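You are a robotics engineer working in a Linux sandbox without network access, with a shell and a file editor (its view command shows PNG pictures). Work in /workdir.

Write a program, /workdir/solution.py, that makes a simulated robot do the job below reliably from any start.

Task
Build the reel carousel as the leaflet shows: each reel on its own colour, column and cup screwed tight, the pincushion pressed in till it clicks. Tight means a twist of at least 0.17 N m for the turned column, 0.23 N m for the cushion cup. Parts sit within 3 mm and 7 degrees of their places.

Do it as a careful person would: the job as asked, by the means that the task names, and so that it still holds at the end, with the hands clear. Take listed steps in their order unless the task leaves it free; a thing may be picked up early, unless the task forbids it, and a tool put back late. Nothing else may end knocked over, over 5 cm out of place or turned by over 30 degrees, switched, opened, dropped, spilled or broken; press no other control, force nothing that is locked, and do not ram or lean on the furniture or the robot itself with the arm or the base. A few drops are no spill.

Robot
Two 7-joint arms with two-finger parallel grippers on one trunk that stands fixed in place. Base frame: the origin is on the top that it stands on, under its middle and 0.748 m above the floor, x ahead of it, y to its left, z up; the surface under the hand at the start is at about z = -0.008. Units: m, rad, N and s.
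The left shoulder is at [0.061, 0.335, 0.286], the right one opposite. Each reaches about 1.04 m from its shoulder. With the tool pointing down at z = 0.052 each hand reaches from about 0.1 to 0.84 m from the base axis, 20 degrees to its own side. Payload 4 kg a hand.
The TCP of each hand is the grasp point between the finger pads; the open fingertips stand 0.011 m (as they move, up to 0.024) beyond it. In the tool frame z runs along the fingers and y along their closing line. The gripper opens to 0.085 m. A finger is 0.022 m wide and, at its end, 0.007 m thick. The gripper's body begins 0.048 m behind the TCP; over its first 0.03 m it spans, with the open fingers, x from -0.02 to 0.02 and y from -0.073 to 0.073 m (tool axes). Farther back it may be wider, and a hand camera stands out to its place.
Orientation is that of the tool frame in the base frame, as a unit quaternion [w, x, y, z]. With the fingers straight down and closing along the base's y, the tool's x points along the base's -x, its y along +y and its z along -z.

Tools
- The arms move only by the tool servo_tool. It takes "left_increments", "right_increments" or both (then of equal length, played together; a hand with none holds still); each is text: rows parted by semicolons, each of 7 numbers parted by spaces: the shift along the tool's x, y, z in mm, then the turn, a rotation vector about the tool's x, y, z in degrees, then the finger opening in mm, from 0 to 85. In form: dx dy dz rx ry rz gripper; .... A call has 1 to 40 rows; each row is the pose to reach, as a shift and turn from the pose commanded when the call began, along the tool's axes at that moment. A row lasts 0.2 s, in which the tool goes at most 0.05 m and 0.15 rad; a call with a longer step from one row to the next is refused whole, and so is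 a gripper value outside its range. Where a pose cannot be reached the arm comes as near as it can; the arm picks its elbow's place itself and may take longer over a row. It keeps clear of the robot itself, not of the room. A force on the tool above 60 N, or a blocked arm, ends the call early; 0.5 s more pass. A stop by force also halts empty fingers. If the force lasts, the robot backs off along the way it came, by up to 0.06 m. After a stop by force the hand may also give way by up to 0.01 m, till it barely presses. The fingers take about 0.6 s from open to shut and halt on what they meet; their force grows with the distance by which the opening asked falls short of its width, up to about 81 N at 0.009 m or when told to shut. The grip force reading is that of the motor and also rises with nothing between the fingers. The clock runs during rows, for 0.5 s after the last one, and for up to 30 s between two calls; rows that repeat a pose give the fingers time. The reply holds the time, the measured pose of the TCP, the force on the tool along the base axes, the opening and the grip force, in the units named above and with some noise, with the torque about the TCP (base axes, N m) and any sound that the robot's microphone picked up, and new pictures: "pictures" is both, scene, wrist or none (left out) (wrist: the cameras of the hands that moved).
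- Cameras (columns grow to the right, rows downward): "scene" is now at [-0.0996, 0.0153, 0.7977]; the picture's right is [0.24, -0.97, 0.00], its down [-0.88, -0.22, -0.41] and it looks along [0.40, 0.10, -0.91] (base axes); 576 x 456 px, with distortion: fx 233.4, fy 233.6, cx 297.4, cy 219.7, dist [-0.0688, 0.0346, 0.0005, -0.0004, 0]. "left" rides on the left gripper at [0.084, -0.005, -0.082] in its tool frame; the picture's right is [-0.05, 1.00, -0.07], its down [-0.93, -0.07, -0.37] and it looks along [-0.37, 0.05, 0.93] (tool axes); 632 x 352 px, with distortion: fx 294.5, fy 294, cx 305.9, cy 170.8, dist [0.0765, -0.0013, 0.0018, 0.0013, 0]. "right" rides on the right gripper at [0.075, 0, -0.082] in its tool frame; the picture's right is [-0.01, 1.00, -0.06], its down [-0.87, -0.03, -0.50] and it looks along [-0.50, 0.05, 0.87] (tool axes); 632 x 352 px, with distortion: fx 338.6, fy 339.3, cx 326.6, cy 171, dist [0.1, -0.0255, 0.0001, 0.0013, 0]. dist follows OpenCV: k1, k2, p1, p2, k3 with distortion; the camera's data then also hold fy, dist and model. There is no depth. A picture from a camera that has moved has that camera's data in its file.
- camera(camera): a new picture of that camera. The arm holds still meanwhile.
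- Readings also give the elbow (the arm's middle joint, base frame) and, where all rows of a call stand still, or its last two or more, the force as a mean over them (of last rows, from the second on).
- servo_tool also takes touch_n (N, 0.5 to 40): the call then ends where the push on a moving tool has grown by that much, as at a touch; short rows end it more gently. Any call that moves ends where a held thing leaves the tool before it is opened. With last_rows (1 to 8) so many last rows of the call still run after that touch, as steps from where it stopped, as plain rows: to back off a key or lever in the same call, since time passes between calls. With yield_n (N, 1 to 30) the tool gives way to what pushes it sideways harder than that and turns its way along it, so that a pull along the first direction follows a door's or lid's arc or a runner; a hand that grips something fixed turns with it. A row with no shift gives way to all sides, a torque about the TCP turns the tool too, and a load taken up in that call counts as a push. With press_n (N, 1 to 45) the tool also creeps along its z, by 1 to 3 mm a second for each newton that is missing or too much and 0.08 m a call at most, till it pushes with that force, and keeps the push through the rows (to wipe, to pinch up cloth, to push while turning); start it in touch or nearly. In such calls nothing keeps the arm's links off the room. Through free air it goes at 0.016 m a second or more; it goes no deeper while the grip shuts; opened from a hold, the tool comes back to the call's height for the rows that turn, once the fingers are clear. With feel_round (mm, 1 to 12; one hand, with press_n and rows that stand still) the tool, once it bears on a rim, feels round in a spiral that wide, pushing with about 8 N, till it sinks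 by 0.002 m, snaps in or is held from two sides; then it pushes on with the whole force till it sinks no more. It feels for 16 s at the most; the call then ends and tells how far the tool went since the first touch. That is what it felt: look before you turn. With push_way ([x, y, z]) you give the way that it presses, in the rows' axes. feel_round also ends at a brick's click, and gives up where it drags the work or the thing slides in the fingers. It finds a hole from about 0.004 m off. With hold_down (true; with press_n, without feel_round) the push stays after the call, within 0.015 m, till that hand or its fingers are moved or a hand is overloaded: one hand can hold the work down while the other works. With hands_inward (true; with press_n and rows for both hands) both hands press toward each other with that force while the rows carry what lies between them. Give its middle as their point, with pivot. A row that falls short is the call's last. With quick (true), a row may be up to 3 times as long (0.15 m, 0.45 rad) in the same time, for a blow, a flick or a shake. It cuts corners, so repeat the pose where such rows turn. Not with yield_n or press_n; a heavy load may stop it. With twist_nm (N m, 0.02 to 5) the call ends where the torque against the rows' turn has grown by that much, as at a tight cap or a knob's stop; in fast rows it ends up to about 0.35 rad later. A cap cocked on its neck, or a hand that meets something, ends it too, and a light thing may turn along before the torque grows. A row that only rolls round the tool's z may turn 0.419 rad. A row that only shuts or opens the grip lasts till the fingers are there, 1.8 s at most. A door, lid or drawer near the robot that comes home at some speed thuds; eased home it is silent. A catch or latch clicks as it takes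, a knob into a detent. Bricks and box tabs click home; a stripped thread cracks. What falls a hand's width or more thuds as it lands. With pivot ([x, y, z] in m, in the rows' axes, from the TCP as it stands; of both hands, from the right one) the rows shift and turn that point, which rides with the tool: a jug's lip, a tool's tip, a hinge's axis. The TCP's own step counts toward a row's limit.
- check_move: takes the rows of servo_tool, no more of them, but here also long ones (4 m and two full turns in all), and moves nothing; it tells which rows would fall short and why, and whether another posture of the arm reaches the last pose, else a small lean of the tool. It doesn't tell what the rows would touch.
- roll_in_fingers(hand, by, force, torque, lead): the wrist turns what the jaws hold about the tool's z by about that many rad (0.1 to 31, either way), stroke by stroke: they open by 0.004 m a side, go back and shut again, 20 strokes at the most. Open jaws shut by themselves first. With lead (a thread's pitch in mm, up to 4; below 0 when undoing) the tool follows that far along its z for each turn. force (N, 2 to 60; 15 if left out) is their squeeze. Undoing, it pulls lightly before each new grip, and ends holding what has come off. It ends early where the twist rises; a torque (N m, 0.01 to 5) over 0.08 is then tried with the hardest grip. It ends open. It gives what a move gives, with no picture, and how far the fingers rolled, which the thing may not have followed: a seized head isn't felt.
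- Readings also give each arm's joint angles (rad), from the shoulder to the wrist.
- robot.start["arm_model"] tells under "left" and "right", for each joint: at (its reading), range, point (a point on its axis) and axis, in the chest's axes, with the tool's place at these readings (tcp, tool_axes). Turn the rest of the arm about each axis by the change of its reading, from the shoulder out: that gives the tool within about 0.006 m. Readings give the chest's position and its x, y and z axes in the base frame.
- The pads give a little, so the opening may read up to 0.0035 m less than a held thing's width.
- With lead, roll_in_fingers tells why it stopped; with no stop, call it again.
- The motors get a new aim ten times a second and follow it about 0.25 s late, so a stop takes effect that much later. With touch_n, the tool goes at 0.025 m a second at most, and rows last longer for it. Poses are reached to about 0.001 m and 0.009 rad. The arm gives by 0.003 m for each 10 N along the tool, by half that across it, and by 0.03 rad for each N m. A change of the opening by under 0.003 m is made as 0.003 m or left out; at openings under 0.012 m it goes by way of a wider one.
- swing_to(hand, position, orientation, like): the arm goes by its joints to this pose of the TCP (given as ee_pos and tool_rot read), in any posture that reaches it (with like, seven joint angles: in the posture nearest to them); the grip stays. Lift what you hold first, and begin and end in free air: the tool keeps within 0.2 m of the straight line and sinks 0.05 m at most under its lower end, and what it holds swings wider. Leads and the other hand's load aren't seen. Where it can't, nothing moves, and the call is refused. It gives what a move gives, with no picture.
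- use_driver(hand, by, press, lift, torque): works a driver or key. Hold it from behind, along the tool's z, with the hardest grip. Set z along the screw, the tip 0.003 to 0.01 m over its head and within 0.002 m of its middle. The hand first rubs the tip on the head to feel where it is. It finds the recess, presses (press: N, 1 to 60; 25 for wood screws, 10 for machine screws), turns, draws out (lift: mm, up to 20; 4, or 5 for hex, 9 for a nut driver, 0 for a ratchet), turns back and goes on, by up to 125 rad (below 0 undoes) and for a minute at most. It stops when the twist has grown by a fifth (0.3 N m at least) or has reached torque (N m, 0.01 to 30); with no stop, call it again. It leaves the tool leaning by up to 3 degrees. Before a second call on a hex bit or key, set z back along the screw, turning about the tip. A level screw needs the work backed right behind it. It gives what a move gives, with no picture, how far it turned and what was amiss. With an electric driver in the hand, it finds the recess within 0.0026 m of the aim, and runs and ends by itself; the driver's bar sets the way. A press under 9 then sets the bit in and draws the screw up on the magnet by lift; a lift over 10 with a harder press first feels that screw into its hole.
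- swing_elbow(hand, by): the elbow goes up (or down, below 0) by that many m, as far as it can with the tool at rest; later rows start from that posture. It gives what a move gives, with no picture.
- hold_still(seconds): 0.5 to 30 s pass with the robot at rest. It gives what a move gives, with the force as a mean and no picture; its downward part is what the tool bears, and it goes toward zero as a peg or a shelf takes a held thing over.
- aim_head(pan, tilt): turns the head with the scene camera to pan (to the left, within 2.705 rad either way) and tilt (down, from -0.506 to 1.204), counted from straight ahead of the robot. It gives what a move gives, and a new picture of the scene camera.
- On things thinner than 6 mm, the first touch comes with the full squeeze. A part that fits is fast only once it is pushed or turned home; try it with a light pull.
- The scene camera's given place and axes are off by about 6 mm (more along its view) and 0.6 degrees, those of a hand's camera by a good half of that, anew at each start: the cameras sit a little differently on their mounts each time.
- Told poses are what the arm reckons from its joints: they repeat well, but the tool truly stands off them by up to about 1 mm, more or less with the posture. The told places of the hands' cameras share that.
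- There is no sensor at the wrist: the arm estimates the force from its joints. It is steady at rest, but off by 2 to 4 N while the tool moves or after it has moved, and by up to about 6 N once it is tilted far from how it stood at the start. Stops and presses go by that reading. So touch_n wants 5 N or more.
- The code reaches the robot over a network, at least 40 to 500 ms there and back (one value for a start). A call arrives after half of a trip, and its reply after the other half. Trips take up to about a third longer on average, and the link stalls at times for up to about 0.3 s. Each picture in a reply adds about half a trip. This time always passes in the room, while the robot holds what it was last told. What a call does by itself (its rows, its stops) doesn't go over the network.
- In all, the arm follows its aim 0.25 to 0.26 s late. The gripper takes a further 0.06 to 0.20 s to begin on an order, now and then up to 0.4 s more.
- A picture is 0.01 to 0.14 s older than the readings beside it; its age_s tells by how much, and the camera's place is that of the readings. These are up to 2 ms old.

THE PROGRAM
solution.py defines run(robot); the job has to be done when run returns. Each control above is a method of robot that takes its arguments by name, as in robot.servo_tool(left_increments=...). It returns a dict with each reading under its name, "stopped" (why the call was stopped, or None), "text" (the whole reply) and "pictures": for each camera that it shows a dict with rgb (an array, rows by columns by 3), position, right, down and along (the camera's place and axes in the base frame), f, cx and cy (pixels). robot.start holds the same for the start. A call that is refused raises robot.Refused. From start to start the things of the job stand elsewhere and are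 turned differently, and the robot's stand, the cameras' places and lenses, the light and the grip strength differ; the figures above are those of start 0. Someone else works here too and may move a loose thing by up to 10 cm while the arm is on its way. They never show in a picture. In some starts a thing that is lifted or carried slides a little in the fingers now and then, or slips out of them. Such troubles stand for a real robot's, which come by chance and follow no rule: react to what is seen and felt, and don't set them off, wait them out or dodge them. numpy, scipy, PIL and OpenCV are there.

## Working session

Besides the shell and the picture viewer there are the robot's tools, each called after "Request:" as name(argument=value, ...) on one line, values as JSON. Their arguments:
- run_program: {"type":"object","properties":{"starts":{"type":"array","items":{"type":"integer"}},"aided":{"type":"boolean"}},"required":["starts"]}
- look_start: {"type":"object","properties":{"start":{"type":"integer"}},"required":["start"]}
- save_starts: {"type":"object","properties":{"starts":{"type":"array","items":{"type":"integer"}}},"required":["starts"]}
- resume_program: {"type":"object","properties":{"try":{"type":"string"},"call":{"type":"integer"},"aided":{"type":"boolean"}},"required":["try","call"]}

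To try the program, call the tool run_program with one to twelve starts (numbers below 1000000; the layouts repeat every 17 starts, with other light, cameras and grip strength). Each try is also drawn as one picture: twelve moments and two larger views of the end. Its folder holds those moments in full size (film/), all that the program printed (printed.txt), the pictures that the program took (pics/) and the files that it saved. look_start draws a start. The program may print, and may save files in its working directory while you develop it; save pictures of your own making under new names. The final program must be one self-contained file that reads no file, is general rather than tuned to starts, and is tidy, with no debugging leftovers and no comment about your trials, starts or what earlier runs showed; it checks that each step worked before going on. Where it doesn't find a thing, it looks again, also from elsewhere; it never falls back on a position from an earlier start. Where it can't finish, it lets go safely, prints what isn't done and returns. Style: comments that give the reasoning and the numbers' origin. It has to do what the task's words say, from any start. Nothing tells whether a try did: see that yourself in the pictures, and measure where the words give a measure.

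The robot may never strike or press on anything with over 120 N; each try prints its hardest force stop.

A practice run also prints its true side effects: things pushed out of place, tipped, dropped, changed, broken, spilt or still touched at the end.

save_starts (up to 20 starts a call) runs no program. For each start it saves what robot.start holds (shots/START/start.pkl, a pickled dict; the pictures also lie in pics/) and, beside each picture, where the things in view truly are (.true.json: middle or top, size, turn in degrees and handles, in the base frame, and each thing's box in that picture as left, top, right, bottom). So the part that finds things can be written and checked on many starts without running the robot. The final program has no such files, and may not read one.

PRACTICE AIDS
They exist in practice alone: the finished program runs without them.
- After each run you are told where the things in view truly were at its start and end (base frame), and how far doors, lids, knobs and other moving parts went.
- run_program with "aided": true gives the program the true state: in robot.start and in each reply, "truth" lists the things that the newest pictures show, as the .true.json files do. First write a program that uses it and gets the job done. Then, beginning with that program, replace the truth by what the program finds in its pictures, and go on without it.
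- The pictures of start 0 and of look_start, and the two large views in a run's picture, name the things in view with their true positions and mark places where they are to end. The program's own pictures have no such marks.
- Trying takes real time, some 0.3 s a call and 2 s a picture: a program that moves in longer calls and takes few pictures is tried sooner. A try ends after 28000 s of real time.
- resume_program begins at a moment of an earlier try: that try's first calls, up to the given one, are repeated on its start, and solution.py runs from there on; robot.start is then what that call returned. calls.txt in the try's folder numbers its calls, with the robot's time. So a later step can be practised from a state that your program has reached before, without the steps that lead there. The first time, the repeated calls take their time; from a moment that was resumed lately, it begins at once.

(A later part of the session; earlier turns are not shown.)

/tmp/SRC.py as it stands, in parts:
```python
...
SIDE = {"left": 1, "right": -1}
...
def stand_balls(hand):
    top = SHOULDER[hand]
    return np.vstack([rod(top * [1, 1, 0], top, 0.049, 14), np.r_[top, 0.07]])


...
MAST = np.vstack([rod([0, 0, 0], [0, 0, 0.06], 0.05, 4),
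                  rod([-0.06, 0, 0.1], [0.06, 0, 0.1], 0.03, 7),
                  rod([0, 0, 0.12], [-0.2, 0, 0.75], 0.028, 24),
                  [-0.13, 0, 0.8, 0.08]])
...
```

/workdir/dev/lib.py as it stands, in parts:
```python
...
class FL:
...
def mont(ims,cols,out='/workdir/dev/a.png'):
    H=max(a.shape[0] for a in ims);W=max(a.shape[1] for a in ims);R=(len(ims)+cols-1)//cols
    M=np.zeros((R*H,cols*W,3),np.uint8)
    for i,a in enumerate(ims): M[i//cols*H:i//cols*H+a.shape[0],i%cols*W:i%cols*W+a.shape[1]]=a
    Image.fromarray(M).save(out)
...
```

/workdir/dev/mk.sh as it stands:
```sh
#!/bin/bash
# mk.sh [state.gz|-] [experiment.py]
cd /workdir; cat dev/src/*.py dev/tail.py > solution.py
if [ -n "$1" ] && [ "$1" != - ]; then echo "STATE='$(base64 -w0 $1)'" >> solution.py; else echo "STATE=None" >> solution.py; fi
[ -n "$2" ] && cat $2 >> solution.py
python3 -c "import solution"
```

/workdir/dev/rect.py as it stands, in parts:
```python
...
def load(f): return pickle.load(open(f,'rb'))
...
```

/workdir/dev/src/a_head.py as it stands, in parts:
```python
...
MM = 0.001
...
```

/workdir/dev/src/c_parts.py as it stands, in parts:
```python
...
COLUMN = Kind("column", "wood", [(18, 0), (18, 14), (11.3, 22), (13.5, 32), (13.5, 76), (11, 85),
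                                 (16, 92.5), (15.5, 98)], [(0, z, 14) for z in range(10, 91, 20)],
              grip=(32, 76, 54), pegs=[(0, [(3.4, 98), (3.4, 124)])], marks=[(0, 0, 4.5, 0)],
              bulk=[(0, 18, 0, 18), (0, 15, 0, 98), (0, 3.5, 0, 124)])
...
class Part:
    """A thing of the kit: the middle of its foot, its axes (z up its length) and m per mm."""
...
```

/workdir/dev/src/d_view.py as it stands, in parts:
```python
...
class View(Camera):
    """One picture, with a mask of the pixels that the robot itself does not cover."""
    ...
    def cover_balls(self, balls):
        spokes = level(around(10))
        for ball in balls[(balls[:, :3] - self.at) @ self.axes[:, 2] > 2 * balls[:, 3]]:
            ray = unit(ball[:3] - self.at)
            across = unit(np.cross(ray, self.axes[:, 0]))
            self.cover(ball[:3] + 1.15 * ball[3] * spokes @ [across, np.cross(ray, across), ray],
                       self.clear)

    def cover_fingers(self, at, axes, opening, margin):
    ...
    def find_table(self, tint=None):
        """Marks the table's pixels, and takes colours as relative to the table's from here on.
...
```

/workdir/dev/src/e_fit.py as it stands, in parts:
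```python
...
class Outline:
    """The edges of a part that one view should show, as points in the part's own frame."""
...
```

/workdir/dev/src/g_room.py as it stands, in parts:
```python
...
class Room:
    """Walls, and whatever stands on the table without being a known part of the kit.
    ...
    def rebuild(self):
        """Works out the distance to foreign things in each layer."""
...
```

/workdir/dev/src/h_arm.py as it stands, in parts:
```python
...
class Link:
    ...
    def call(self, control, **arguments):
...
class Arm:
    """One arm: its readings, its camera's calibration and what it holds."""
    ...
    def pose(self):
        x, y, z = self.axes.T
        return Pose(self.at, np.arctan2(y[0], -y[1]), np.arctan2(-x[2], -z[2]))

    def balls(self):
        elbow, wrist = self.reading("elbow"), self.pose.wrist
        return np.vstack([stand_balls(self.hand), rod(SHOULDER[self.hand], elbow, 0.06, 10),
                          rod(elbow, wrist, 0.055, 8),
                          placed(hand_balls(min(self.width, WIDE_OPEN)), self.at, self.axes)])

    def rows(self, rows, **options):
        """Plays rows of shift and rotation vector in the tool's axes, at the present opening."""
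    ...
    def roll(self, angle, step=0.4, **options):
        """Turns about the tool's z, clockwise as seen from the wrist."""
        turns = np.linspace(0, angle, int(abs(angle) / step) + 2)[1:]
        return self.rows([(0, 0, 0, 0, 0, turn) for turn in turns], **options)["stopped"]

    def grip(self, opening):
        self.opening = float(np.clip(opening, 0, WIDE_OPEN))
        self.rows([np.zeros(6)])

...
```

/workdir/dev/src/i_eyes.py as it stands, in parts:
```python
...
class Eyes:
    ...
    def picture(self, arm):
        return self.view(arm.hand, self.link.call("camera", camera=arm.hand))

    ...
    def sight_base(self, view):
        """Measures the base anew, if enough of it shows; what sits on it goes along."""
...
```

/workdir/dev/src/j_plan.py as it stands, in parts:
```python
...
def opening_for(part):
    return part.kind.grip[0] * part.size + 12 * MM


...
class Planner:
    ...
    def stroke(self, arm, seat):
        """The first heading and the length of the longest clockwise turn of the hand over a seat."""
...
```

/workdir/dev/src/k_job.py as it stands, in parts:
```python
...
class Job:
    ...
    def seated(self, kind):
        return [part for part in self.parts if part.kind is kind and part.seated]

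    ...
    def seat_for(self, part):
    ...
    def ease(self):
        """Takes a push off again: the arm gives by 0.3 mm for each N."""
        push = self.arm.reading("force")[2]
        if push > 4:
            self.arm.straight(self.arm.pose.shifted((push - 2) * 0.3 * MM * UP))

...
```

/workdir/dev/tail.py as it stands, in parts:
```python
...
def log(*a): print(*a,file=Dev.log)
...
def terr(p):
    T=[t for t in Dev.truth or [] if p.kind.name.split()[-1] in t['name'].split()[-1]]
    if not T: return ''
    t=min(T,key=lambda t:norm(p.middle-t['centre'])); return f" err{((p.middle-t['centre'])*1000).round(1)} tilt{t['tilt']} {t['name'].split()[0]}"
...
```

Request:
run_program(starts=[8,9], aided=true)

```text
start 8: the program ran to its end; ended at 74 s after 23 calls; force stops 0; side effects: none; picture: runs/012_start8/film.png
truly, at the start (base frame, m): carousel base middle [0.228, 0.152, 0.007], turned -67.0 degrees; reel dowel middle [0.314, 0.533, 0.027], turned 95.0 degrees; red cotton reel middle [0.438, -0.003, 0.011], turned 93.0 degrees; reel dowel middle [0.292, 0.502, 0.027], turned -33.0 degrees; blue cotton reel middle [0.491, -0.159, 0.011], turned -166.0 degrees; reel dowel middle [0.269, 0.47, 0.027], turned -160.0 degrees; green cotton reel middle [0.458, -0.053, 0.011], turned 135.0 degrees; reel dowel middle [0.247, 0.438, 0.027], turned -138.0 degrees; white cotton reel middle [0.458, 0.055, 0.011], turned 161.0 degrees; reel dowel middle [0.225, 0.407, 0.027], turned 163.0 degrees; purple cotton reel middle [0.398, 0.1, 0.011], turned 5.0 degrees; reel dowel middle [0.203, 0.375, 0.027], turned -131.0 degrees; black cotton reel middle [0.463, -0.23, 0.011], turned 172.0 degrees; thimble shelf middle [0.493, 0.542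, 0.001], turned 79.0 degrees; steel thimble middle [0.273, -0.08, 0.002], turned -161.0 degrees; steel thimble middle [0.316, -0.137, 0.002], turned 147.0 degrees
truly, at the end (base frame, m): carousel base middle [0.228, 0.152, 0.007], turned -67.0 degrees; reel dowel middle [0.314, 0.533, 0.027], turned 95.0 degrees; red cotton reel middle [0.438, -0.003, 0.011], turned 93.0 degrees; reel dowel middle [0.292, 0.502, 0.027], turned -33.0 degrees; reel dowel middle [0.269, 0.47, 0.027], turned -160.0 degrees; green cotton reel middle [0.458, -0.053, 0.011], turned 135.0 degrees; reel dowel middle [0.247, 0.438, 0.027], turned -138.0 degrees; white cotton reel middle [0.458, 0.055, 0.011], turned 161.0 degrees; reel dowel middle [0.225, 0.407, 0.027], turned 163.0 degrees; purple cotton reel middle [0.398, 0.1, 0.011], turned 5.0 degrees; reel dowel middle [0.203, 0.375, 0.027], turned -131.0 degrees; black cotton reel middle [0.463, -0.23, 0.011], turned 172.0 degrees; thimble shelf middle [0.493, 0.542, 0.001], turned 79.0 degrees; steel thimble middle [0.273, -0.08, 0.002], turned -161.0 degrees; steel thimble middle [0.316, -0.137, 0.002], turned 147.0 degrees; turned column middle [0.431, 0.304, 0.007], turned 57.0 degrees
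^^^
  File "solution.py", line 1031, in travel
    poses = self.route(arm, goal, gauge) + [goal] * rest
            ~~~~~~~~~~^^^^^^^^^^^^^^^^^^
  File "solution.py", line 1024, in route
    raise Trouble(f"the {arm.hand} hand finds no free way")
<run_path>.Trouble: the right hand finds no free way

start 9: the program ran to its end; ended at 178 s after 69 calls; force stops 0; side effects: the hand isn't clear of rc column; picture: runs/012_start9/film.png
truly, at the start (base frame, m): carousel base middle [0.314, 0.18, 0.015], turned -81.0 degrees; red cotton reel middle [0.448, 0.082, 0.019], turned 31.0 degrees; blue cotton reel middle [0.268, -0.212, 0.019], turned 91.0 degrees; green cotton reel middle [0.451, 0.209, 0.019], turned 64.0 degrees; white cotton reel middle [0.453, -0.215, 0.019], turned -61.0 degrees; purple cotton reel middle [0.137, -0.05, 0.019], turned 153.0 degrees; black cotton reel middle [0.153, -0.102, 0.019], turned 104.0 degrees; thimble shelf middle [0.474, 0.371, 0.009], turned -125.0 degrees; steel thimble middle [0.415, -0.026, 0.01], turned -120.0 degrees; steel thimble middle [0.31, -0.028, 0.01], turned 178.0 degrees; turned column middle [0.353, 0.594, 0.015], turned -52.0 degrees; cushion cup middle [0.473, -0.015, 0.011], turned 100.0 degrees; red pincushion middle [0.5, -0.267, 0.016], turned 108.0 degrees; dowel holder middle [0.316, 0.406, 0.01], turned -96.0 degrees; mill roof middle [0.264, -0.286, 0.031], turned -123.0 degrees; leaflet middle [0.651, 0.109, 0.131], turned -95.0 degrees
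truly, at the end (base frame, m): carousel base middle [0.314, 0.18, 0.015], turned -81.0 degrees; red cotton reel middle [0.448, 0.082, 0.019], turned 31.0 degrees; blue cotton reel middle [0.268, -0.212, 0.019], turned 91.0 degrees; green cotton reel middle [0.451, 0.209, 0.019], turned 64.0 degrees; white cotton reel middle [0.453, -0.215, 0.019], turned -61.0 degrees; purple cotton reel middle [0.137, -0.05, 0.019], turned 153.0 degrees; black cotton reel middle [0.153, -0.102, 0.019], turned 104.0 degrees; thimble shelf middle [0.474, 0.371, 0.009], turned -125.0 degrees; steel thimble middle [0.415, -0.026, 0.01], turned -120.0 degrees; steel thimble middle [0.31, -0.028, 0.01], turned 178.0 degrees; turned column middle [0.314, 0.18, 0.084], turned -68.0 degrees; cushion cup middle [0.473, -0.015, 0.011], turned 100.0 degrees; red pincushion middle [0.5, -0.267, 0.016], turned 108.0 degrees; dowel holder middle [0.316, 0.406, 0.01], turned -96.0 degrees; leaflet middle [0.651, 0.109, 0.131], turned -95.0 degrees; mill tower middle [0.296, -0.457, 0.056], turned -90.0 degrees
```

```bash
cd /workdir && for s in 8 9; do grep -v '^  #\|^  File\|^    ' runs/012_start$s/log.txt | cut -c1-330; done;  sed -n '/== pick/,$p' runs/012_start9/log.txt | grep '^  #'| grep -v picture | cut -c1-220
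```

```text
== prepare #0 t0
!! TROUBLE #23 in get_ready: the right hand finds no free way
Traceback (most recent call last):
<run_path>.Trouble: the right hand finds no free way

== END #23 t74 cpu5
== prepare #0 t0
  notice + ['thimble[413. -26.  10.] err[-1.8  0.5  0.3] tilt0 steel', 'thimble[309. -27.  10.] err[-0.8  0.8  0.3] tilt0 steel'] - [] cpu0.5
  notice + ['reel[137. -50.  19.] err[ 0.  -0.2 -0. ] tilt0 purple', 'reel[451. 208.  19.] err[-0.4 -0.5 -0. ] tilt0 green', 'reel[448.  82.  19.] err[-0.2 -0.4 -0. ] tilt0 red', 'reel[ 152. -102.   19.] err[-0.6 -0.4 -0. ] tilt0 black'] - [] cpu0.5
  notice + ['shelf[475. 370.   9.] err[ 1.1 -1.5  0.3] tilt0 thimble'] - [] cpu0.6
  notice + ['dowel holder[318. 405.  10.]', 'column[355. 590.  16.]axis[ 0.6 -0.8  0. ] err[ 2.  -4.2  1.1] tilt91 turned'] - [] cpu0.6
  notice + ['cup[471. -14.  11.]'] - [] cpu0.2
  calib [-4.8  -2.94  1.34 -0.99  5.93 -1.6 ] [ 3.3  -2.23 -0.07 -0.55  3.32 -3.44] base[314. 180.  15.] size0.9605  err[-0.3 -0.2  0.1] tilt0 carousel ['green', 'white', 'purple', 'black', 'red', 'blue']
  notice + ['reel[ 267. -212.   19.] err[-1.3 -0.3 -0. ] tilt0 blue'] - [] cpu0.2
  notice + ['reel[ 453. -216.   19.] err[ 0.1 -1.  -0. ] tilt0 white', 'pincushion[ 500. -268.   16.] err[-0.4 -0.7 -0.2] tilt0 red'] - [] cpu0.2
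== pick #41 t120 column
  grasp column[355. 590.  16.]axis[ 0.6 -0.8  0. ] left h-0.93 l0.60 cpu0.5
  confirm [-1.3  3.2  0. ] m0.71  err[ 1.  -0.7  1.1] tilt91 turned
== deliver #47 t134
== stand_down #47 t134 column[314. 180.  79.]
  load d [ 0.5 -0.3  1.6] foot [-42.3  -0.3  44.6] tilt0.007 share0.61 m0.60  err[ 0.  -0.7 -1.2] tilt1 turned cpu0.1
  base [0. 0. 0.] dyaw0.000 yaw38.9 share0.00 m0.00  err[-0.3 -0.2  0.1] tilt0 carousel
== pick #54 t152 column
  grasp column[450. 600.  58.] left h2.36 l-0.00 cpu0.2
  confirm [-0.1  0.8  0. ] m0.69  err[-0.8  1.1 -0.7] tilt0 turned
== deliver #61 t164
  load d [-2.6  0.3  3.2] foot [ -2.4   0.3 100.2] tilt-0.021 share0.78 m0.70  err[-0.   0.2 -3.6] tilt0 turned cpu0.1
  base [ 0.4  0.5 -0.6] dyaw-0.000 yaw38.9 share0.75 m0.97  err[ 0.1  0.2 -0.5] tilt0 carousel
== END #69 t178 cpu15
  #42 t127 l n25  [355.7 589.5  85.9] h-0.93 l0.60 F [-0.7, -0.6, 0.7] Mz -0.01 w43.2/43 g0 e0.05 
  #44 t128 l n1  [353.7 593.2  67.9] h-0.92 l0.61 F [-1.2, -0.7, -0.1] Mz 0.03 w43.2/43 g0 e0.05 
  #45 t131 l n9 {'touch_n': 8} [354.5 593.6  27.4] h-0.92 l0.60 F [0.8, 0.5, 1.5] Mz 0.21 w43.2/43 g0 e0.06 
  #46 t132 l n1  [354.6 593.6  27.6] h-0.92 l0.60 F [1.0, 0.3, 2.4] Mz 0.24 w26.0/22 g18 e0.06 
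  #47 t134 l n5  [354.1 593.7  86. ] h-0.93 l0.59 F [-0.7, -0.5, -3.7] Mz -0.04 w26.0/22 g18 e0.05 
  #48 t142 l n32  [458.  591.6  88.3] h2.36 l-0.97 F [0.0, -0.8, -0.7] Mz 0.13 w26.0/22 g18 e0.24 
  #49 swing_elbow {'hand': 'left', 'by': 0.13070683185152665}
  #51 t146 l n3  [459.2 591.8  64.6] h2.36 l-0.97 F [-1.3, -0.2, -1.3] Mz 0.01 w26.0/22 g19 e0.05 
  #52 t149 l n7 {'touch_n': 5} [459.2 591.2  58.4] h2.36 l-0.97 F [-0.2, -1.0, -0.7] Mz 0.16 w26.0/22 g18 e0.05 stopped in row 7 (left hand): TOUCH
  #53 t150 l n1  [459.2 591.2  58.4] h2.36 l-0.97 F [-0.2, -0.9, -0.7] Mz 0.13 w42.8/43 g0 e0.05 
  #54 t152 l n6  [459.6 590.8 128.4] h2.35 l-0.97 F [-1.9, -1.6, -2.5] Mz -0.18 w42.8/43 g0 e0.05 
  #55 t156 l n10  [449.4 599.8 165.6] h2.36 l0.00 F [-1.3, 0.5, 0.7] Mz 0.1 w42.8/43 g0 e0.01 
  #57 t157 l n1  [450.  601.2 143.6] h2.36 l0.00 F [-1.5, -0.6, 1.4] Mz 0.16 w42.8/43 g0 e0.01 
  #58 t160 l n10 {'touch_n': 8} [451.2 602.   95.3] h2.36 l-0.00 F [-1.3, -0.9, 0.5] Mz -0.01 w42.8/43 g0 e0.01 
  #59 t161 l n1  [450.1 601.1  95.8] h2.36 l0.00 F [0.3, 0.3, 0.4] Mz -0.02 w42.8/43 g0 e0.01 
  #60 t162 l n1  [450.  601.   95.8] h2.36 l0.00 F [0.1, 0.3, 0.5] Mz -0.02 w30.4/22 g46 e0.01 
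  #61 t164 l n6  [449.5 600.9 166. ] h2.36 l-0.00 F [-0.1, -1.2, -1.5] Mz -0.03 w30.4/22 g46 e0.01 
  #62 t168 l n15  [312.5 179.7 146.1] h1.96 l0.01 F [0.9, 1.0, 0.6] Mz 0.08 w30.4/22 g46 e0.03 
  #64 t170 l n2  [314.2 181.3 134.8] h1.97 l-0.02 F [-1.7, -1.2, 1.1] Mz 0.03 w30.4/22 g46 e0.03 
  #65 t171 l n1  [313.4 179.7 134.6] h1.96 l-0.02 F [-1.5, -0.2, 1.7] Mz 0.06 w30.4/22 g46 e0.03 
  #66 t174 l n9 {'touch_n': 5} [313.8 181.1 121.1] h1.96 l-0.02 F [-0.1, 1.1, -0.4] Mz 0.05 w30.4/22 g46 e0.03 stopped in row 9 (left hand): TOUCH
  #67 t176 l n6 {'press_n': 8} [313.9 181.1 121.1] h1.96 l-0.02 F [-1.4, 2.0, 7.8] Mz 0.05 w30.4/22 g46 e0.03 
  #68 t177 l n1  [313.8 181.1 121.1] h1.96 l-0.01 F [0.0, 1.3, 2.7] Mz 0.04 w30.4/22 g46 e0.03 
  #69 t178 l n1  [313.8 180.8 119.9] h1.96 l-0.01 F [-1.6, 1.2, -0.4] Mz 0.05 w42.8/43 g0 e0.03 
```

```bash
cd /workdir && cat >> dev/lib.py <<'EOF'
import gzip
KBN={k.name:k for k in list(globals().values()) if isinstance(k,Kind)}
def up(t):
    p=Part(KBN[t[0]],*t[1:4]); p.seated=t[4]; return p
def lv(f):
    p=pickle.load(gzip.open(f,'rb')); cam=p['cam']; v=View(p,p['corr']); v.p=p; v.cam=cam; v.file=f
    for h in SIDE:
        a=Arm.__new__(Arm); a.link=FL(p['state']); a.hand=h
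        if h==cam: v.cover_fingers(a.at,a.axes,min(a.width,.085),0.0015); v.cover_balls(stand_balls(cam)); v.arm=a
        else: v.cover_balls(a.balls())
    v.cover_balls(MAST); v.find_table(p['tint']); v.parts=[up(t) for t in p['parts']]; v.load=p['load'] and up(p['load'])
    return v
def undump(f):
    G=globals()
    class U(pickle.Unpickler):
        def persistent_load(s,k): return G[k]
    n,j=U(gzip.open(f,'rb')).load(); j.room.cells=Room().cells; j.room.rebuild(); return j
def show(v,k=1.0,lines=True):
    a=v.lens['rgb'].copy(); a=np.uint8(255*(a/255.)**0.8)
    if lines: a[cv2.morphologyEx(v.clear,cv2.MORPH_GRADIENT,np.ones((2,2)))>0]=(255,255,0)
    a=cv2.resize(a,None,fx=k,fy=k,interpolation=cv2.INTER_CUBIC); L=v.parts+([v.load] if v.load else [])
    for p in L if lines else []:
        for q in (Outline(v,p,[o for o in L if o is not p]).pixels+0.5)*k-0.5: cv2.circle(a,tuple(np.int32(q*16)),10,(0,255,255) if p is v.load else (255,0,255),-1,cv2.LINE_AA,4)
    cv2.putText(a,'/'.join(v.file.split('/')[-2:]),(2,11),0,0.4,(255,255,0)); return a
EOF
cat > dev/sv.py <<'EOF'
from lib import *
# sv.py cols scale [raw] run:n ...
A=sys.argv[3:]; raw=A[0]=='raw'; A=A[raw:]; fs=[]
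for a in A:
    if ':' in a: d,a=a.split(':')
    fs.append('/workdir/runs/%s/v%04d.gz'%(d.replace('_','_start'),int(a)))
mont([show(lv(f),float(sys.argv[2]),not raw) for f in fs],int(sys.argv[1]))
EOF
cat > dev/x6.py <<'EOF'
def experiment(j):
    a=j.arm; part=j.seated(COLUMN)[0]
    def hold(t=0.5):
        r=j.link.call('hold_still',seconds=t); log('      hold',a.at*1000,r['left_force'],r['left_moment'])
    hold(); hold(2)
    for d in (1,1,-1,-1): a.rows([(d*MM,0,0,0,0,0)])
    for d in (-20,20): a.rows([(0,0,d*MM,0,0,0)]); hold(); hold(1)
    first,length=j.planner.stroke(a,j.seat_for(part)); log(first,length)
    # empty strokes: false stops?
    a.roll(length,twist_nm=0.15); a.roll(a.pose.heading-first if a.pose.heading<first else -length)
    for k in range(7):
        a.grip(part.kind.grip[0]*part.size-4*MM); h=a.pose.heading
        st=a.roll(length,press_n=15,twist_nm=0.2); hold()
        if st: break
        j.ease(); a.grip(opening_for(part)); a.roll(-length)
    j.ease(); a.grip(opening_for(part)); hold()
    v=j.eyes.picture(a); j.eyes.sight_base(v); log(terr(j.seat_for(part)))
EOF
dev/mk.sh runs/012_start9/s0069.gz dev/x6.py; cd dev; python3 sv.py 2 1.2 012_9:43 50 56 63
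```

```text
(no output)
```

View /workdir/dev/a.png

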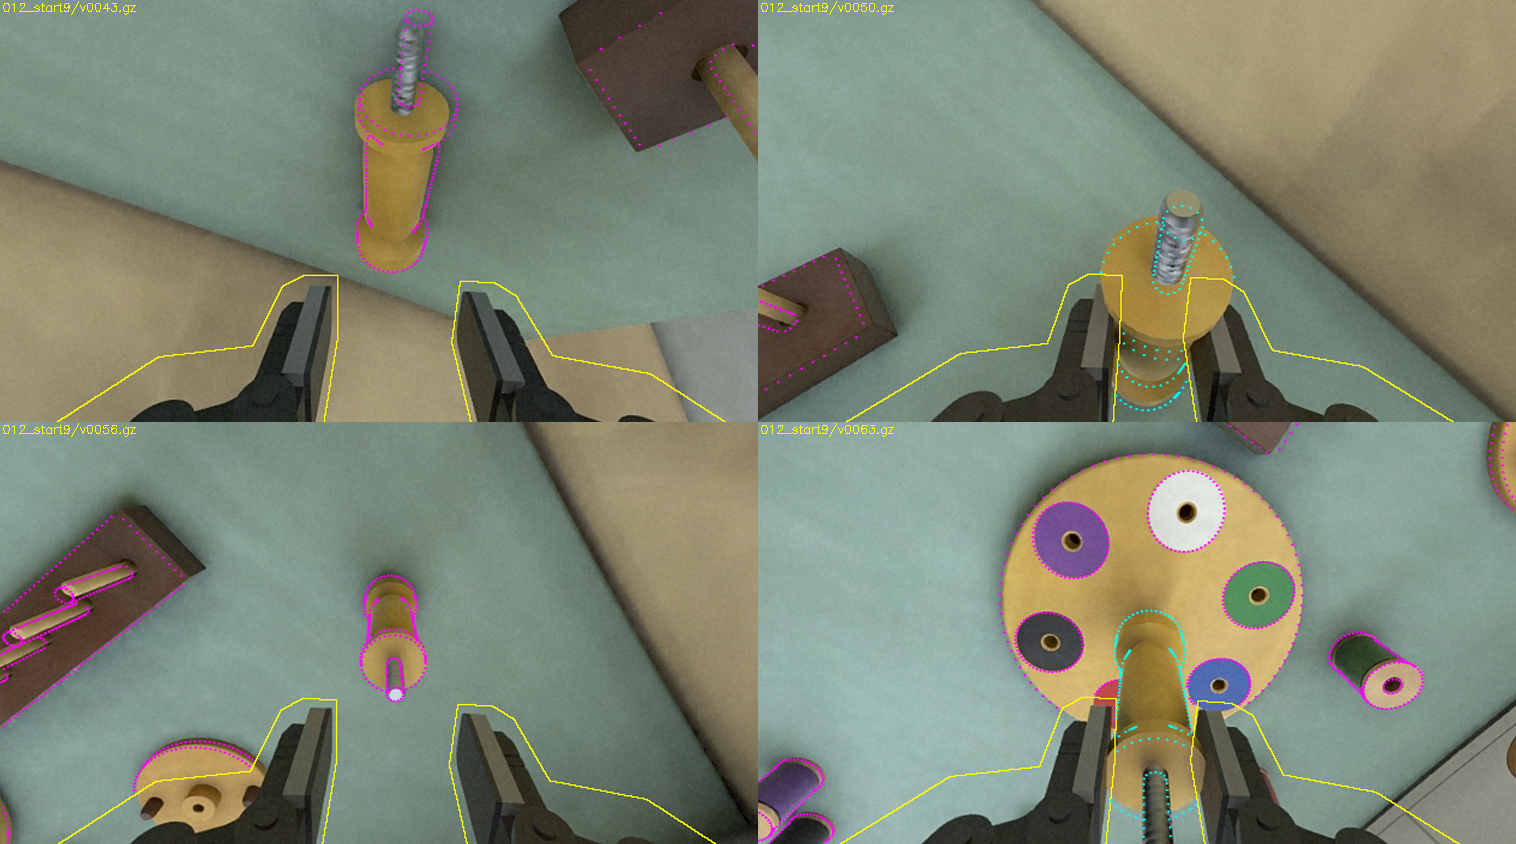

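Request:
resume_program(try="012_start9", call=69, aided=true)

```text
start 9: the program ran to its end; ended at 215 s after 20 calls; force stops 0; side effects: the hand isn't clear of rc column; picture: runs/013_start9/film.png
truly, at the start (base frame, m): carousel base middle [0.314, 0.18, 0.015], turned -81.0 degrees; red cotton reel middle [0.448, 0.082, 0.019], turned 31.0 degrees; blue cotton reel middle [0.268, -0.212, 0.019], turned 91.0 degrees; green cotton reel middle [0.451, 0.209, 0.019], turned 64.0 degrees; white cotton reel middle [0.453, -0.215, 0.019], turned -61.0 degrees; purple cotton reel middle [0.137, -0.05, 0.019], turned 153.0 degrees; black cotton reel middle [0.153, -0.102, 0.019], turned 104.0 degrees; thimble shelf middle [0.474, 0.371, 0.009], turned -125.0 degrees; steel thimble middle [0.415, -0.026, 0.01], turned -120.0 degrees; steel thimble middle [0.31, -0.028, 0.01], turned 178.0 degrees; turned column middle [0.353, 0.594, 0.015], turned -52.0 degrees; cushion cup middle [0.473, -0.015, 0.011], turned 100.0 degrees; red pincushion middle [0.5, -0.267, 0.016], turned 108.0 degrees; dowel holder middle [0.316, 0.406, 0.01], turned -96.0 degrees; mill roof middle [0.264, -0.286, 0.031], turned -123.0 degrees; leaflet middle [0.651, 0.109, 0.131], turned -95.0 degrees
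truly, at the end (base frame, m): carousel base middle [0.313, 0.18, 0.015], turned -81.0 degrees; red cotton reel middle [0.448, 0.082, 0.019], turned 31.0 degrees; blue cotton reel middle [0.268, -0.212, 0.019], turned 91.0 degrees; green cotton reel middle [0.451, 0.209, 0.019], turned 64.0 degrees; white cotton reel middle [0.453, -0.215, 0.019], turned -61.0 degrees; purple cotton reel middle [0.137, -0.05, 0.019], turned 153.0 degrees; reel dowel middle [0.306, 0.31, 0.035], turned -98.0 degrees; black cotton reel middle [0.153, -0.102, 0.019], turned 104.0 degrees; thimble shelf middle [0.474, 0.371, 0.009], turned -125.0 degrees; steel thimble middle [0.415, -0.026, 0.01], turned -120.0 degrees; steel thimble middle [0.31, -0.028, 0.01], turned 178.0 degrees; turned column middle [0.313, 0.18, 0.084], turned -125.0 degrees; cushion cup middle [0.473, -0.015, 0.011], turned 100.0 degrees; red pincushion middle [0.5, -0.267, 0.016], turned 108.0 degrees; dowel holder middle [0.316, 0.406, 0.01], turned -96.0 degrees; leaflet middle [0.651, 0.109, 0.131], turned -95.0 degrees
```

```bash
cd /workdir && cut -c1-260 runs/013_start9/log.txt
```

```text
  #70 hold_still {'seconds': 0.5}
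      hold [313.7 180.9 119.5] [-1.6, 1.2, -0.6] [-0.01, 0.0, 0.05]
  #71 hold_still {'seconds': 2}
      hold [313.7 180.9 119.5] [-1.7, 1.2, -0.7] [-0.02, -0.02, 0.05]
  #72 t183 l n1  [313.6 182.1 119.6] h1.96 l-0.01 F [-1.0, 1.3, -0.5] Mz 0.07 w42.8/43 g0 e0.03 
  #73 t184 l n1  [312.2 182.5 119.8] h1.96 l-0.01 F [-0.9, -0.1, -0.9] Mz -0.03 w42.8/43 g0 e0.03 
  #74 t185 l n1  [312.4 181.6 119.8] h1.96 l-0.01 F [-1.4, 0.5, -0.5] Mz 0.02 w42.8/43 g0 e0.03 
  #75 t186 l n1  [313.9 180.8 119.7] h1.96 l-0.01 F [-2.7, 1.2, -0.4] Mz 0.05 w42.8/43 g0 e0.03 
  #76 t187 l n1  [313.6 180.  139.5] h1.96 l-0.01 F [0.0, -1.0, 0.6] Mz 0.03 w42.8/43 g0 e0.03 
  #77 hold_still {'seconds': 0.5}
      hold [313.4 180.  139.5] [0.0, -1.0, 0.3] [0.21, -0.02, 0.03]
  #78 hold_still {'seconds': 1}
      hold [313.4 180.  139.6] [0.1, -0.9, 0.3] [0.19, -0.01, 0.03]
  #79 t191 l n1  [312.7 180.5 119.7] h1.96 l-0.01 F [-0.5, 1.3, 0.3] Mz 0.07 w42.8/43 g0 e0.03 
  #80 hold_still {'seconds': 0.5}
      hold [313.1 180.7 119.5] [-0.8, 1.4, 0.8] [0.0, -0.03, 0.01]
  #81 hold_still {'seconds': 1}
      hold [313.1 180.6 119.5] [-0.6, 1.8, 0.9] [-0.04, 0.0, 0.01]
1.9673946203565504 5.000000000000004
  #82 t201 l n13 {'twist_nm': 0.15} [313.2 180.2 119.2] h-3.04 l0.00 F [1.8, -0.4, 0.1] Mz 0.01 w42.8/43 g0 e0.36 
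  #83 t206 l n13  [313.9 180.3 119.7] h1.97 l-0.02 F [-0.3, -0.5, 0.8] Mz -0.03 w42.8/43 g0 e0.26 
  #84 t207 l n1  [314.  180.7 119.6] h1.97 l-0.02 F [1.4, 0.3, 0.9] Mz -0.06 w30.4/27 g18 e0.26 
  #85 t211 l n13 {'press_n': 15, 'twist_nm': 0.2} [314.2 180.6 112.6] h0.91 l-0.01 F [-1.2, -0.7, 0.7] Mz -0.01 w30.4/27 g17 e0.17 stopped in row 4 (left hand): the torque grew by the amount asked; the commanded pose is now the measured one
  #86 hold_still {'seconds': 0.5}
      hold [314.2 180.6 112.6] [-2.9, -0.3, 0.5] [0.22, 0.09, 0.01]
  #87 t213 l n1  [314.7 180.5 112.7] h0.91 l-0.01 F [-1.1, -0.6, 0.6] Mz 0.08 w43.2/43 g0 e0.17 
  #88 hold_still {'seconds': 0.5}
      hold [314.6 180.5 112.7] [-1.0, -0.5, 0.7] [0.21, 0.13, 0.08]
  #89 picture left
  base [ 0.1  0.  -0.3] dyaw-0.002 yaw38.8 share0.69 m0.96  err[ 1.2  0.3 -0.8] tilt0 carousel
 err[ 1.2  0.3 -5.5] tilt0 turned
== END #89 t215 cpu1
```

```bash
cd /workdir && ls && ls dev dev/src && wc -l dev/src/*.py && cat dev/mk.sh dev/tail.py dev/ed.py dev/lib.py dev/sv.py
```

```text
dev
pics
runs
shots
solution.py
start0
dev:
a.png
b.png
cal.pkl
col.pkl
collect.py
crop.py
dims.py
ed.py
kin0.py
lay.py
lib.py
m0.png
m1.png
mk.sh
mont.py
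rect.py
src
sv.py
t1.py
t2.py
t3.py
t4.py
t5.py
tail.py
x1.py
x2.py
x3.py
x4.py
x5.py
x6.py
xlib.py

dev/src:
a_head.py
b_robot.py
c_parts.py
d_view.py
e_fit.py
f_find.py
g_room.py
h_arm.py
i_eyes.py
j_plan.py
k_job.py
   67 dev/src/a_head.py
   88 dev/src/b_robot.py
  142 dev/src/c_parts.py
  110 dev/src/d_view.py
  174 dev/src/e_fit.py
  138 dev/src/f_find.py
   86 dev/src/g_room.py
  252 dev/src/h_arm.py
  255 dev/src/i_eyes.py
  148 dev/src/j_plan.py
  240 dev/src/k_job.py
 1700 total
#!/bin/bash
# mk.sh [state.gz|-] [experiment.py]
cd /workdir; cat dev/src/*.py dev/tail.py > solution.py
if [ -n "$1" ] && [ "$1" != - ]; then echo "STATE='$(base64 -w0 $1)'" >> solution.py; else echo "STATE=None" >> solution.py; fi
[ -n "$2" ] && cat $2 >> solution.py
python3 -c "import solution"


# ======== dev only
import pickle,sys,time,traceback,os,gzip
np.set_printoptions(precision=2,suppress=True,linewidth=220)
class Dev:
    n=0; depth=0; job=None; nv=0; truth=None
def log(*a): print(*a,file=Dev.log)
class Out:
    def write(s,t):
        Dev.log.write(t)
    def flush(s): pass
def dump(tag):
    j=Dev.job; r=j.link.robot; rd=j.link.readings; j.link.robot=None
    j.link.readings={k:v for k,v in rd.items() if k not in('pictures','arm_model')}
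    class P(pickle.Pickler):
        def persistent_id(s,o):
            if isinstance(o,Kind): return next(k for k,v in globals().items() if v is o)
            if isinstance(o,type) and globals().get(o.__name__) is o and o.__module__==Job.__module__: return o.__name__
    d=j.room.distances; c=j.room.cells; j.room.distances=j.room.cells=None
    with gzip.open(f'{tag}.gz','wb',1) as f: P(f).dump((Dev.n,j))
    j.link.robot=r; j.link.readings=rd; j.room.distances=d; j.room.cells=c
def undump(f,G=None):
    G=G or globals()
    class U(pickle.Unpickler):
        def persistent_load(s,k): return G[k]
    n,j=U(gzip.open(f,'rb')).load(); j.room.cells=G['Room']().cells; j.room.rebuild(); return n,j
_call=Link.call
def call(self,control,**k):
    r=_call(self,control,**k); Dev.n+=1
    if control=='servo_tool':
        h='left' if 'left_increments' in k else 'right'; a=Dev.job.mover.arms[h]; p=a.pose
        keys=('clock','left_','right_','chest','head pan','left joints','right joints')
        ex=' | '.join(l for l in r['text'].split('\n') if not l.startswith(keys)).replace("the force on the tool changed by as much as was asked; the commanded pose now lies on the row's line, as far along as the tool got","TOUCH")
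        log(f"  #{Dev.n} t{r['clock']:.0f} {h[0]} n{k[h+'_increments'].count(';')+1}",{x:v for x,v in k.items() if 'incr' not in x and x!='push_way'} or '',(p.at*1000).round(1),'h%.2f l%.2f'%p[1:],'F',r[h+'_force'],'Mz',r[h+'_moment'][2],'w%.1f/%.0f g%.0f'%(a.width*1000,a.opening*1000,r[h+'_grip_force']),'e%.2f'%norm(posture(h,p)[0]-a.reading('elbow')),ex[:300])
    elif control!='camera': log(f"  #{Dev.n}",control,k)
    return r
Link.call=call
_view=Eyes.view
def view(self,cam,reply):
    v=_view(self,cam,reply); a=self.mover.arms.get(cam); Dev.truth=reply.get('truth')
    def pp(p): return (p.kind.name,p.foot,p.axes,p.size,p.seated)
    with gzip.open(f'v{Dev.n:04d}.gz','wb',1) as f:
        pickle.dump(dict(reply['pictures'][cam],cam=cam,corr=a.correction if a else np.zeros(6),tint=self.tints[cam],floor=self.room.floor,parts=[pp(p) for p in self.parts],load=a and a.load and pp(a.load.carried(a.at,a.axes)),state={k:x for k,x in self.link.readings.items() if k not in('pictures','truth','arm_model')},truth=Dev.truth),f)
    log(f'  #{Dev.n} picture {cam}')
    return v
Eyes.view=view
def trace(cls,name,before=None,after=None):
    f=getattr(cls,name)
    def g(self,*a,**k):
        t=time.process_time(); b=before and before(self,*a,**k)
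        try: r=f(self,*a,**k)
        except Trouble as e:
            if not hasattr(e,'seen'): e.seen=1; log(f'!! TROUBLE #{Dev.n} in {name}: {e}'); dump(f'e{Dev.n:04d}')
            raise
        if after: after(self,r,b,time.process_time()-t,*a,**k)
        return r
    setattr(cls,name,g)
def desc(p): return f'{p.kind.name}{(p.middle*1000).round(0)}'+('' if p.upright else f'axis{p.axis.round(1)}')
def terr(p):
    T=[t for t in Dev.truth or [] if p.kind.name.split()[-1] in t['name'].split()[-1]]
    if not T: return ''
    t=min(T,key=lambda t:norm(p.middle-t['centre'])); return f" err{((p.middle-t['centre'])*1000).round(1)} tilt{t['tilt']} {t['name'].split()[0]}"
for nm in('pick','deliver','finish','stand_down','prepare'):
    trace(Job,nm,lambda s,*a,nm=nm:(log(f"== {nm} #{Dev.n} t{s.link.readings['clock']:.0f}",*[x.name if isinstance(x,Kind) else desc(x) for x in a]),dump(f's{Dev.n:04d}')))
trace(Planner,'grasp',None,lambda s,r,b,t,p,seat:log('  grasp',desc(p),r[0].hand,'h%.2f l%.2f'%r[1][1:],'cpu%.1f'%t))
trace(Eyes,'notice',lambda s,v:list(s.parts),lambda s,r,b,t,v:(set(b)!=set(s.parts) or t>1) and log('  notice +',[desc(p)+terr(p) for p in s.parts if p not in b and (p.kind is not DOWEL or not p.upright)],'-',[desc(p) for p in b if p not in s.parts],'cpu%.1f'%t))
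trace(Eyes,'confirm',lambda s,v,p:p.foot.copy(),lambda s,r,b,t,v,p:log('  confirm',((p.foot-b)*1000).round(1),'m%.2f'%Outline(v,p,s.others(p)).match(),terr(p)))
trace(Eyes,'sight_base',lambda s,v:copy(s.base),lambda s,r,b,t,v:log('  base',((s.base.foot-b.foot)*1000).round(1),'dyaw%.3f yaw%.1f'%(wrap(s.base.yaw-b.yaw),np.degrees(s.base.yaw)),'share%.2f m%.2f'%((o:=Outline(v,s.base,s.others(s.base))).share,o.match()),terr(s.base)))
trace(Eyes,'sight_load',lambda s,v,a:a.load,lambda s,r,b,t,v,a:log('  load d',((a.load.foot-b.foot)*1000).round(1),'foot',(a.load.foot*1000).round(1),'tilt%.3f'%np.cross(b.axis,a.load.axis)[1],'share%.2f m%.2f'%((o:=Outline(v,p:=a.load.carried(a.at,a.axes))).share,o.match()),terr(p),'cpu%.1f'%t))
trace(Eyes,'get_ready',None,lambda s,r,b,t:log('  calib',*[a.correction*1000 for a in s.mover.arms.values()],desc(s.base),'size%.4f'%(s.base.size*1000),terr(s.base),s.discs))
_init=Job.__init__
def init(self,robot):
    Dev.job=self
    if STATE:
        import base64,io
        Dev.n,j=undump(io.BytesIO(base64.b64decode(STATE))); self.__dict__=j.__dict__; self.link.robot=robot
    else: _init(self,robot)
Job.__init__=init
_run=run
def run(robot):
    Dev.log=open('log.txt','w',buffering=1); out=sys.stdout; sys.stdout=Out()
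    try:
        if 'experiment' in globals(): experiment(Job(robot))
        else: _run(robot)
    except Exception: log(traceback.format_exc()); print(traceback.format_exc()[-300:],file=out)
    dump(f's{Dev.n:04d}'); log(f"== END #{Dev.n} t{Dev.job.link.readings['clock']:.0f} cpu{time.process_time():.0f}")
    sys.stdout=out
def sub(p,*pairs):
    p='/workdir/dev/src/'+p if '/' not in p else p; s=open(p).read()
    for a,b in pairs:
        assert a in s,(p,a); s=s.replace(a,b)
    open(p,'w').write(s)
def between(p,a,b,new):
    p='/workdir/dev/src/'+p if '/' not in p else p; s=open(p).read()
    i=s.index(a); j=s.index(b,i+1) if b else len(s)
    open(p,'w').write(s[:i]+new+s[j:])
import glob,pickle,sys,time
from PIL import Image
exec(compile(''.join(open(f).read() for f in sorted(glob.glob('/workdir/dev/src/*.py'))),'/tmp/SRC.py','exec'))
open('/tmp/SRC.py','w').write(''.join(open(f).read() for f in sorted(glob.glob('/workdir/dev/src/*.py'))))
np.set_printoptions(precision=2,suppress=True,linewidth=200)
KN={'carousel base':BASE,'reel dowel':DOWEL,'cotton reel':REEL,'thimble shelf':SHELF,'steel thimble':THIMBLE,'turned column':COLUMN,'cushion cup':CUP,'pincushion':CUSHION,'dowel holder':HOLDER}
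class FL:
    def __init__(s,r): s.readings=r
def mkview(f,tints=None,corr=np.zeros(6)):
    p=pickle.load(open(f,'rb')); cam=p['cam']; v=View(p,corr); v.p=p; v.file=f; v.cam=cam
    for h in SIDE:
        a=Arm(FL(p['state']),h)
        if h==cam: v.cover_fingers(a.at,a.axes,min(a.width,.085),0.004); v.cover_balls(stand_balls(cam))
        else: v.cover_balls(a.balls())
    v.cover_balls(MAST)
    if tints is not None:
        v.find_table(tints.get(cam)); tints.setdefault(cam,v.table_tint)
    return v
def tparts(truth,size):
    out=[]
    for t in truth:
        for k,kind in KN.items():
            if k in t['name']:
                R=turn_z(np.radians(t['yaw']))@turn_y(np.radians(t['tilt'])); h=kind.bulk[:,3].max()
                p=Part(kind,np.array(t['centre'])-R[:,2]*h/2*size,R,size); p.name=t['name']; out.append(p)
    return out
def tsize(d):
    T=pickle.load(open(d+'/truth.pkl','rb')).values()
    return [t for t in T if t['name']=='carousel base'][0]['size'][0]/184
def draw(v,parts,k=3,crop=True,pad=12,screens=(),col=(255,0,255),text=None,out=None):
    P=[Outline(v,p,screens).pixels for p in parts]; A=np.vstack(P+[np.zeros((0,2))])
    if crop and len(A): lo=np.maximum(A.min(0)-pad,0).astype(int); hi=(A.max(0)+pad).astype(int)
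    else: lo=np.zeros(2,int); hi=np.array([v.width,v.height])
    a=v.lens['rgb'][lo[1]:hi[1],lo[0]:hi[0]]
    if out: k=out/max(a.shape[:2])
    a=cv2.resize(np.ascontiguousarray(a),None,fx=k,fy=k,interpolation=cv2.INTER_CUBIC)
    for q in (A-lo+0.5)*k-0.5: cv2.circle(a,tuple(np.int32(q*16)),12,col,-1,cv2.LINE_AA,4)
    if text: cv2.putText(a,text,(2,11),0,0.4,(255,255,0))
    return a
def mont(ims,cols,out='/workdir/dev/a.png'):
    H=max(a.shape[0] for a in ims);W=max(a.shape[1] for a in ims);R=(len(ims)+cols-1)//cols
    M=np.zeros((R*H,cols*W,3),np.uint8)
    for i,a in enumerate(ims): M[i//cols*H:i//cols*H+a.shape[0],i%cols*W:i%cols*W+a.shape[1]]=a
    Image.fromarray(M).save(out)
DIRS=['/workdir/runs/009_start1']+['/workdir/runs/010_start%d'%i for i in(3,4,5,7,9,11,12,15,16)]
import gzip
KBN={k.name:k for k in list(globals().values()) if isinstance(k,Kind)}
def up(t):
    p=Part(KBN[t[0]],*t[1:4]); p.seated=t[4]; return p
def lv(f):
    p=pickle.load(gzip.open(f,'rb')); cam=p['cam']; v=View(p,p['corr']); v.p=p; v.cam=cam; v.file=f
    for h in SIDE:
        a=Arm.__new__(Arm); a.link=FL(p['state']); a.hand=h
        if h==cam: v.cover_fingers(a.at,a.axes,min(a.width,.085),0.0015); v.cover_balls(stand_balls(cam)); v.arm=a
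        else: v.cover_balls(a.balls())
    v.cover_balls(MAST); v.find_table(p['tint']); v.parts=[up(t) for t in p['parts']]; v.load=p['load'] and up(p['load'])
    return v
def undump(f):
    G=globals()
    class U(pickle.Unpickler):
        def persistent_load(s,k): return G[k]
    n,j=U(gzip.open(f,'rb')).load(); j.room.cells=Room().cells; j.room.rebuild(); return j
def show(v,k=1.0,lines=True):
    a=v.lens['rgb'].copy(); a=np.uint8(255*(a/255.)**0.8)
    if lines: a[cv2.morphologyEx(v.clear,cv2.MORPH_GRADIENT,np.ones((2,2)))>0]=(255,255,0)
    a=cv2.resize(a,None,fx=k,fy=k,interpolation=cv2.INTER_CUBIC); L=v.parts+([v.load] if v.load else [])
    for p in L if lines else []:
        for q in (Outline(v,p,[o for o in L if o is not p]).pixels+0.5)*k-0.5: cv2.circle(a,tuple(np.int32(q*16)),10,(0,255,255) if p is v.load else (255,0,255),-1,cv2.LINE_AA,4)
    cv2.putText(a,'/'.join(v.file.split('/')[-2:]),(2,11),0,0.4,(255,255,0)); return a
from lib import *
# sv.py cols scale [raw] run:n ...
A=sys.argv[3:]; raw=A[0]=='raw'; A=A[raw:]; fs=[]
for a in A:
    if ':' in a: d,a=a.split(':')
    fs.append('/workdir/runs/%s/v%04d.gz'%(d.replace('_','_start'),int(a)))
mont([show(lv(f),float(sys.argv[2]),not raw) for f in fs],int(sys.argv[1]))
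```

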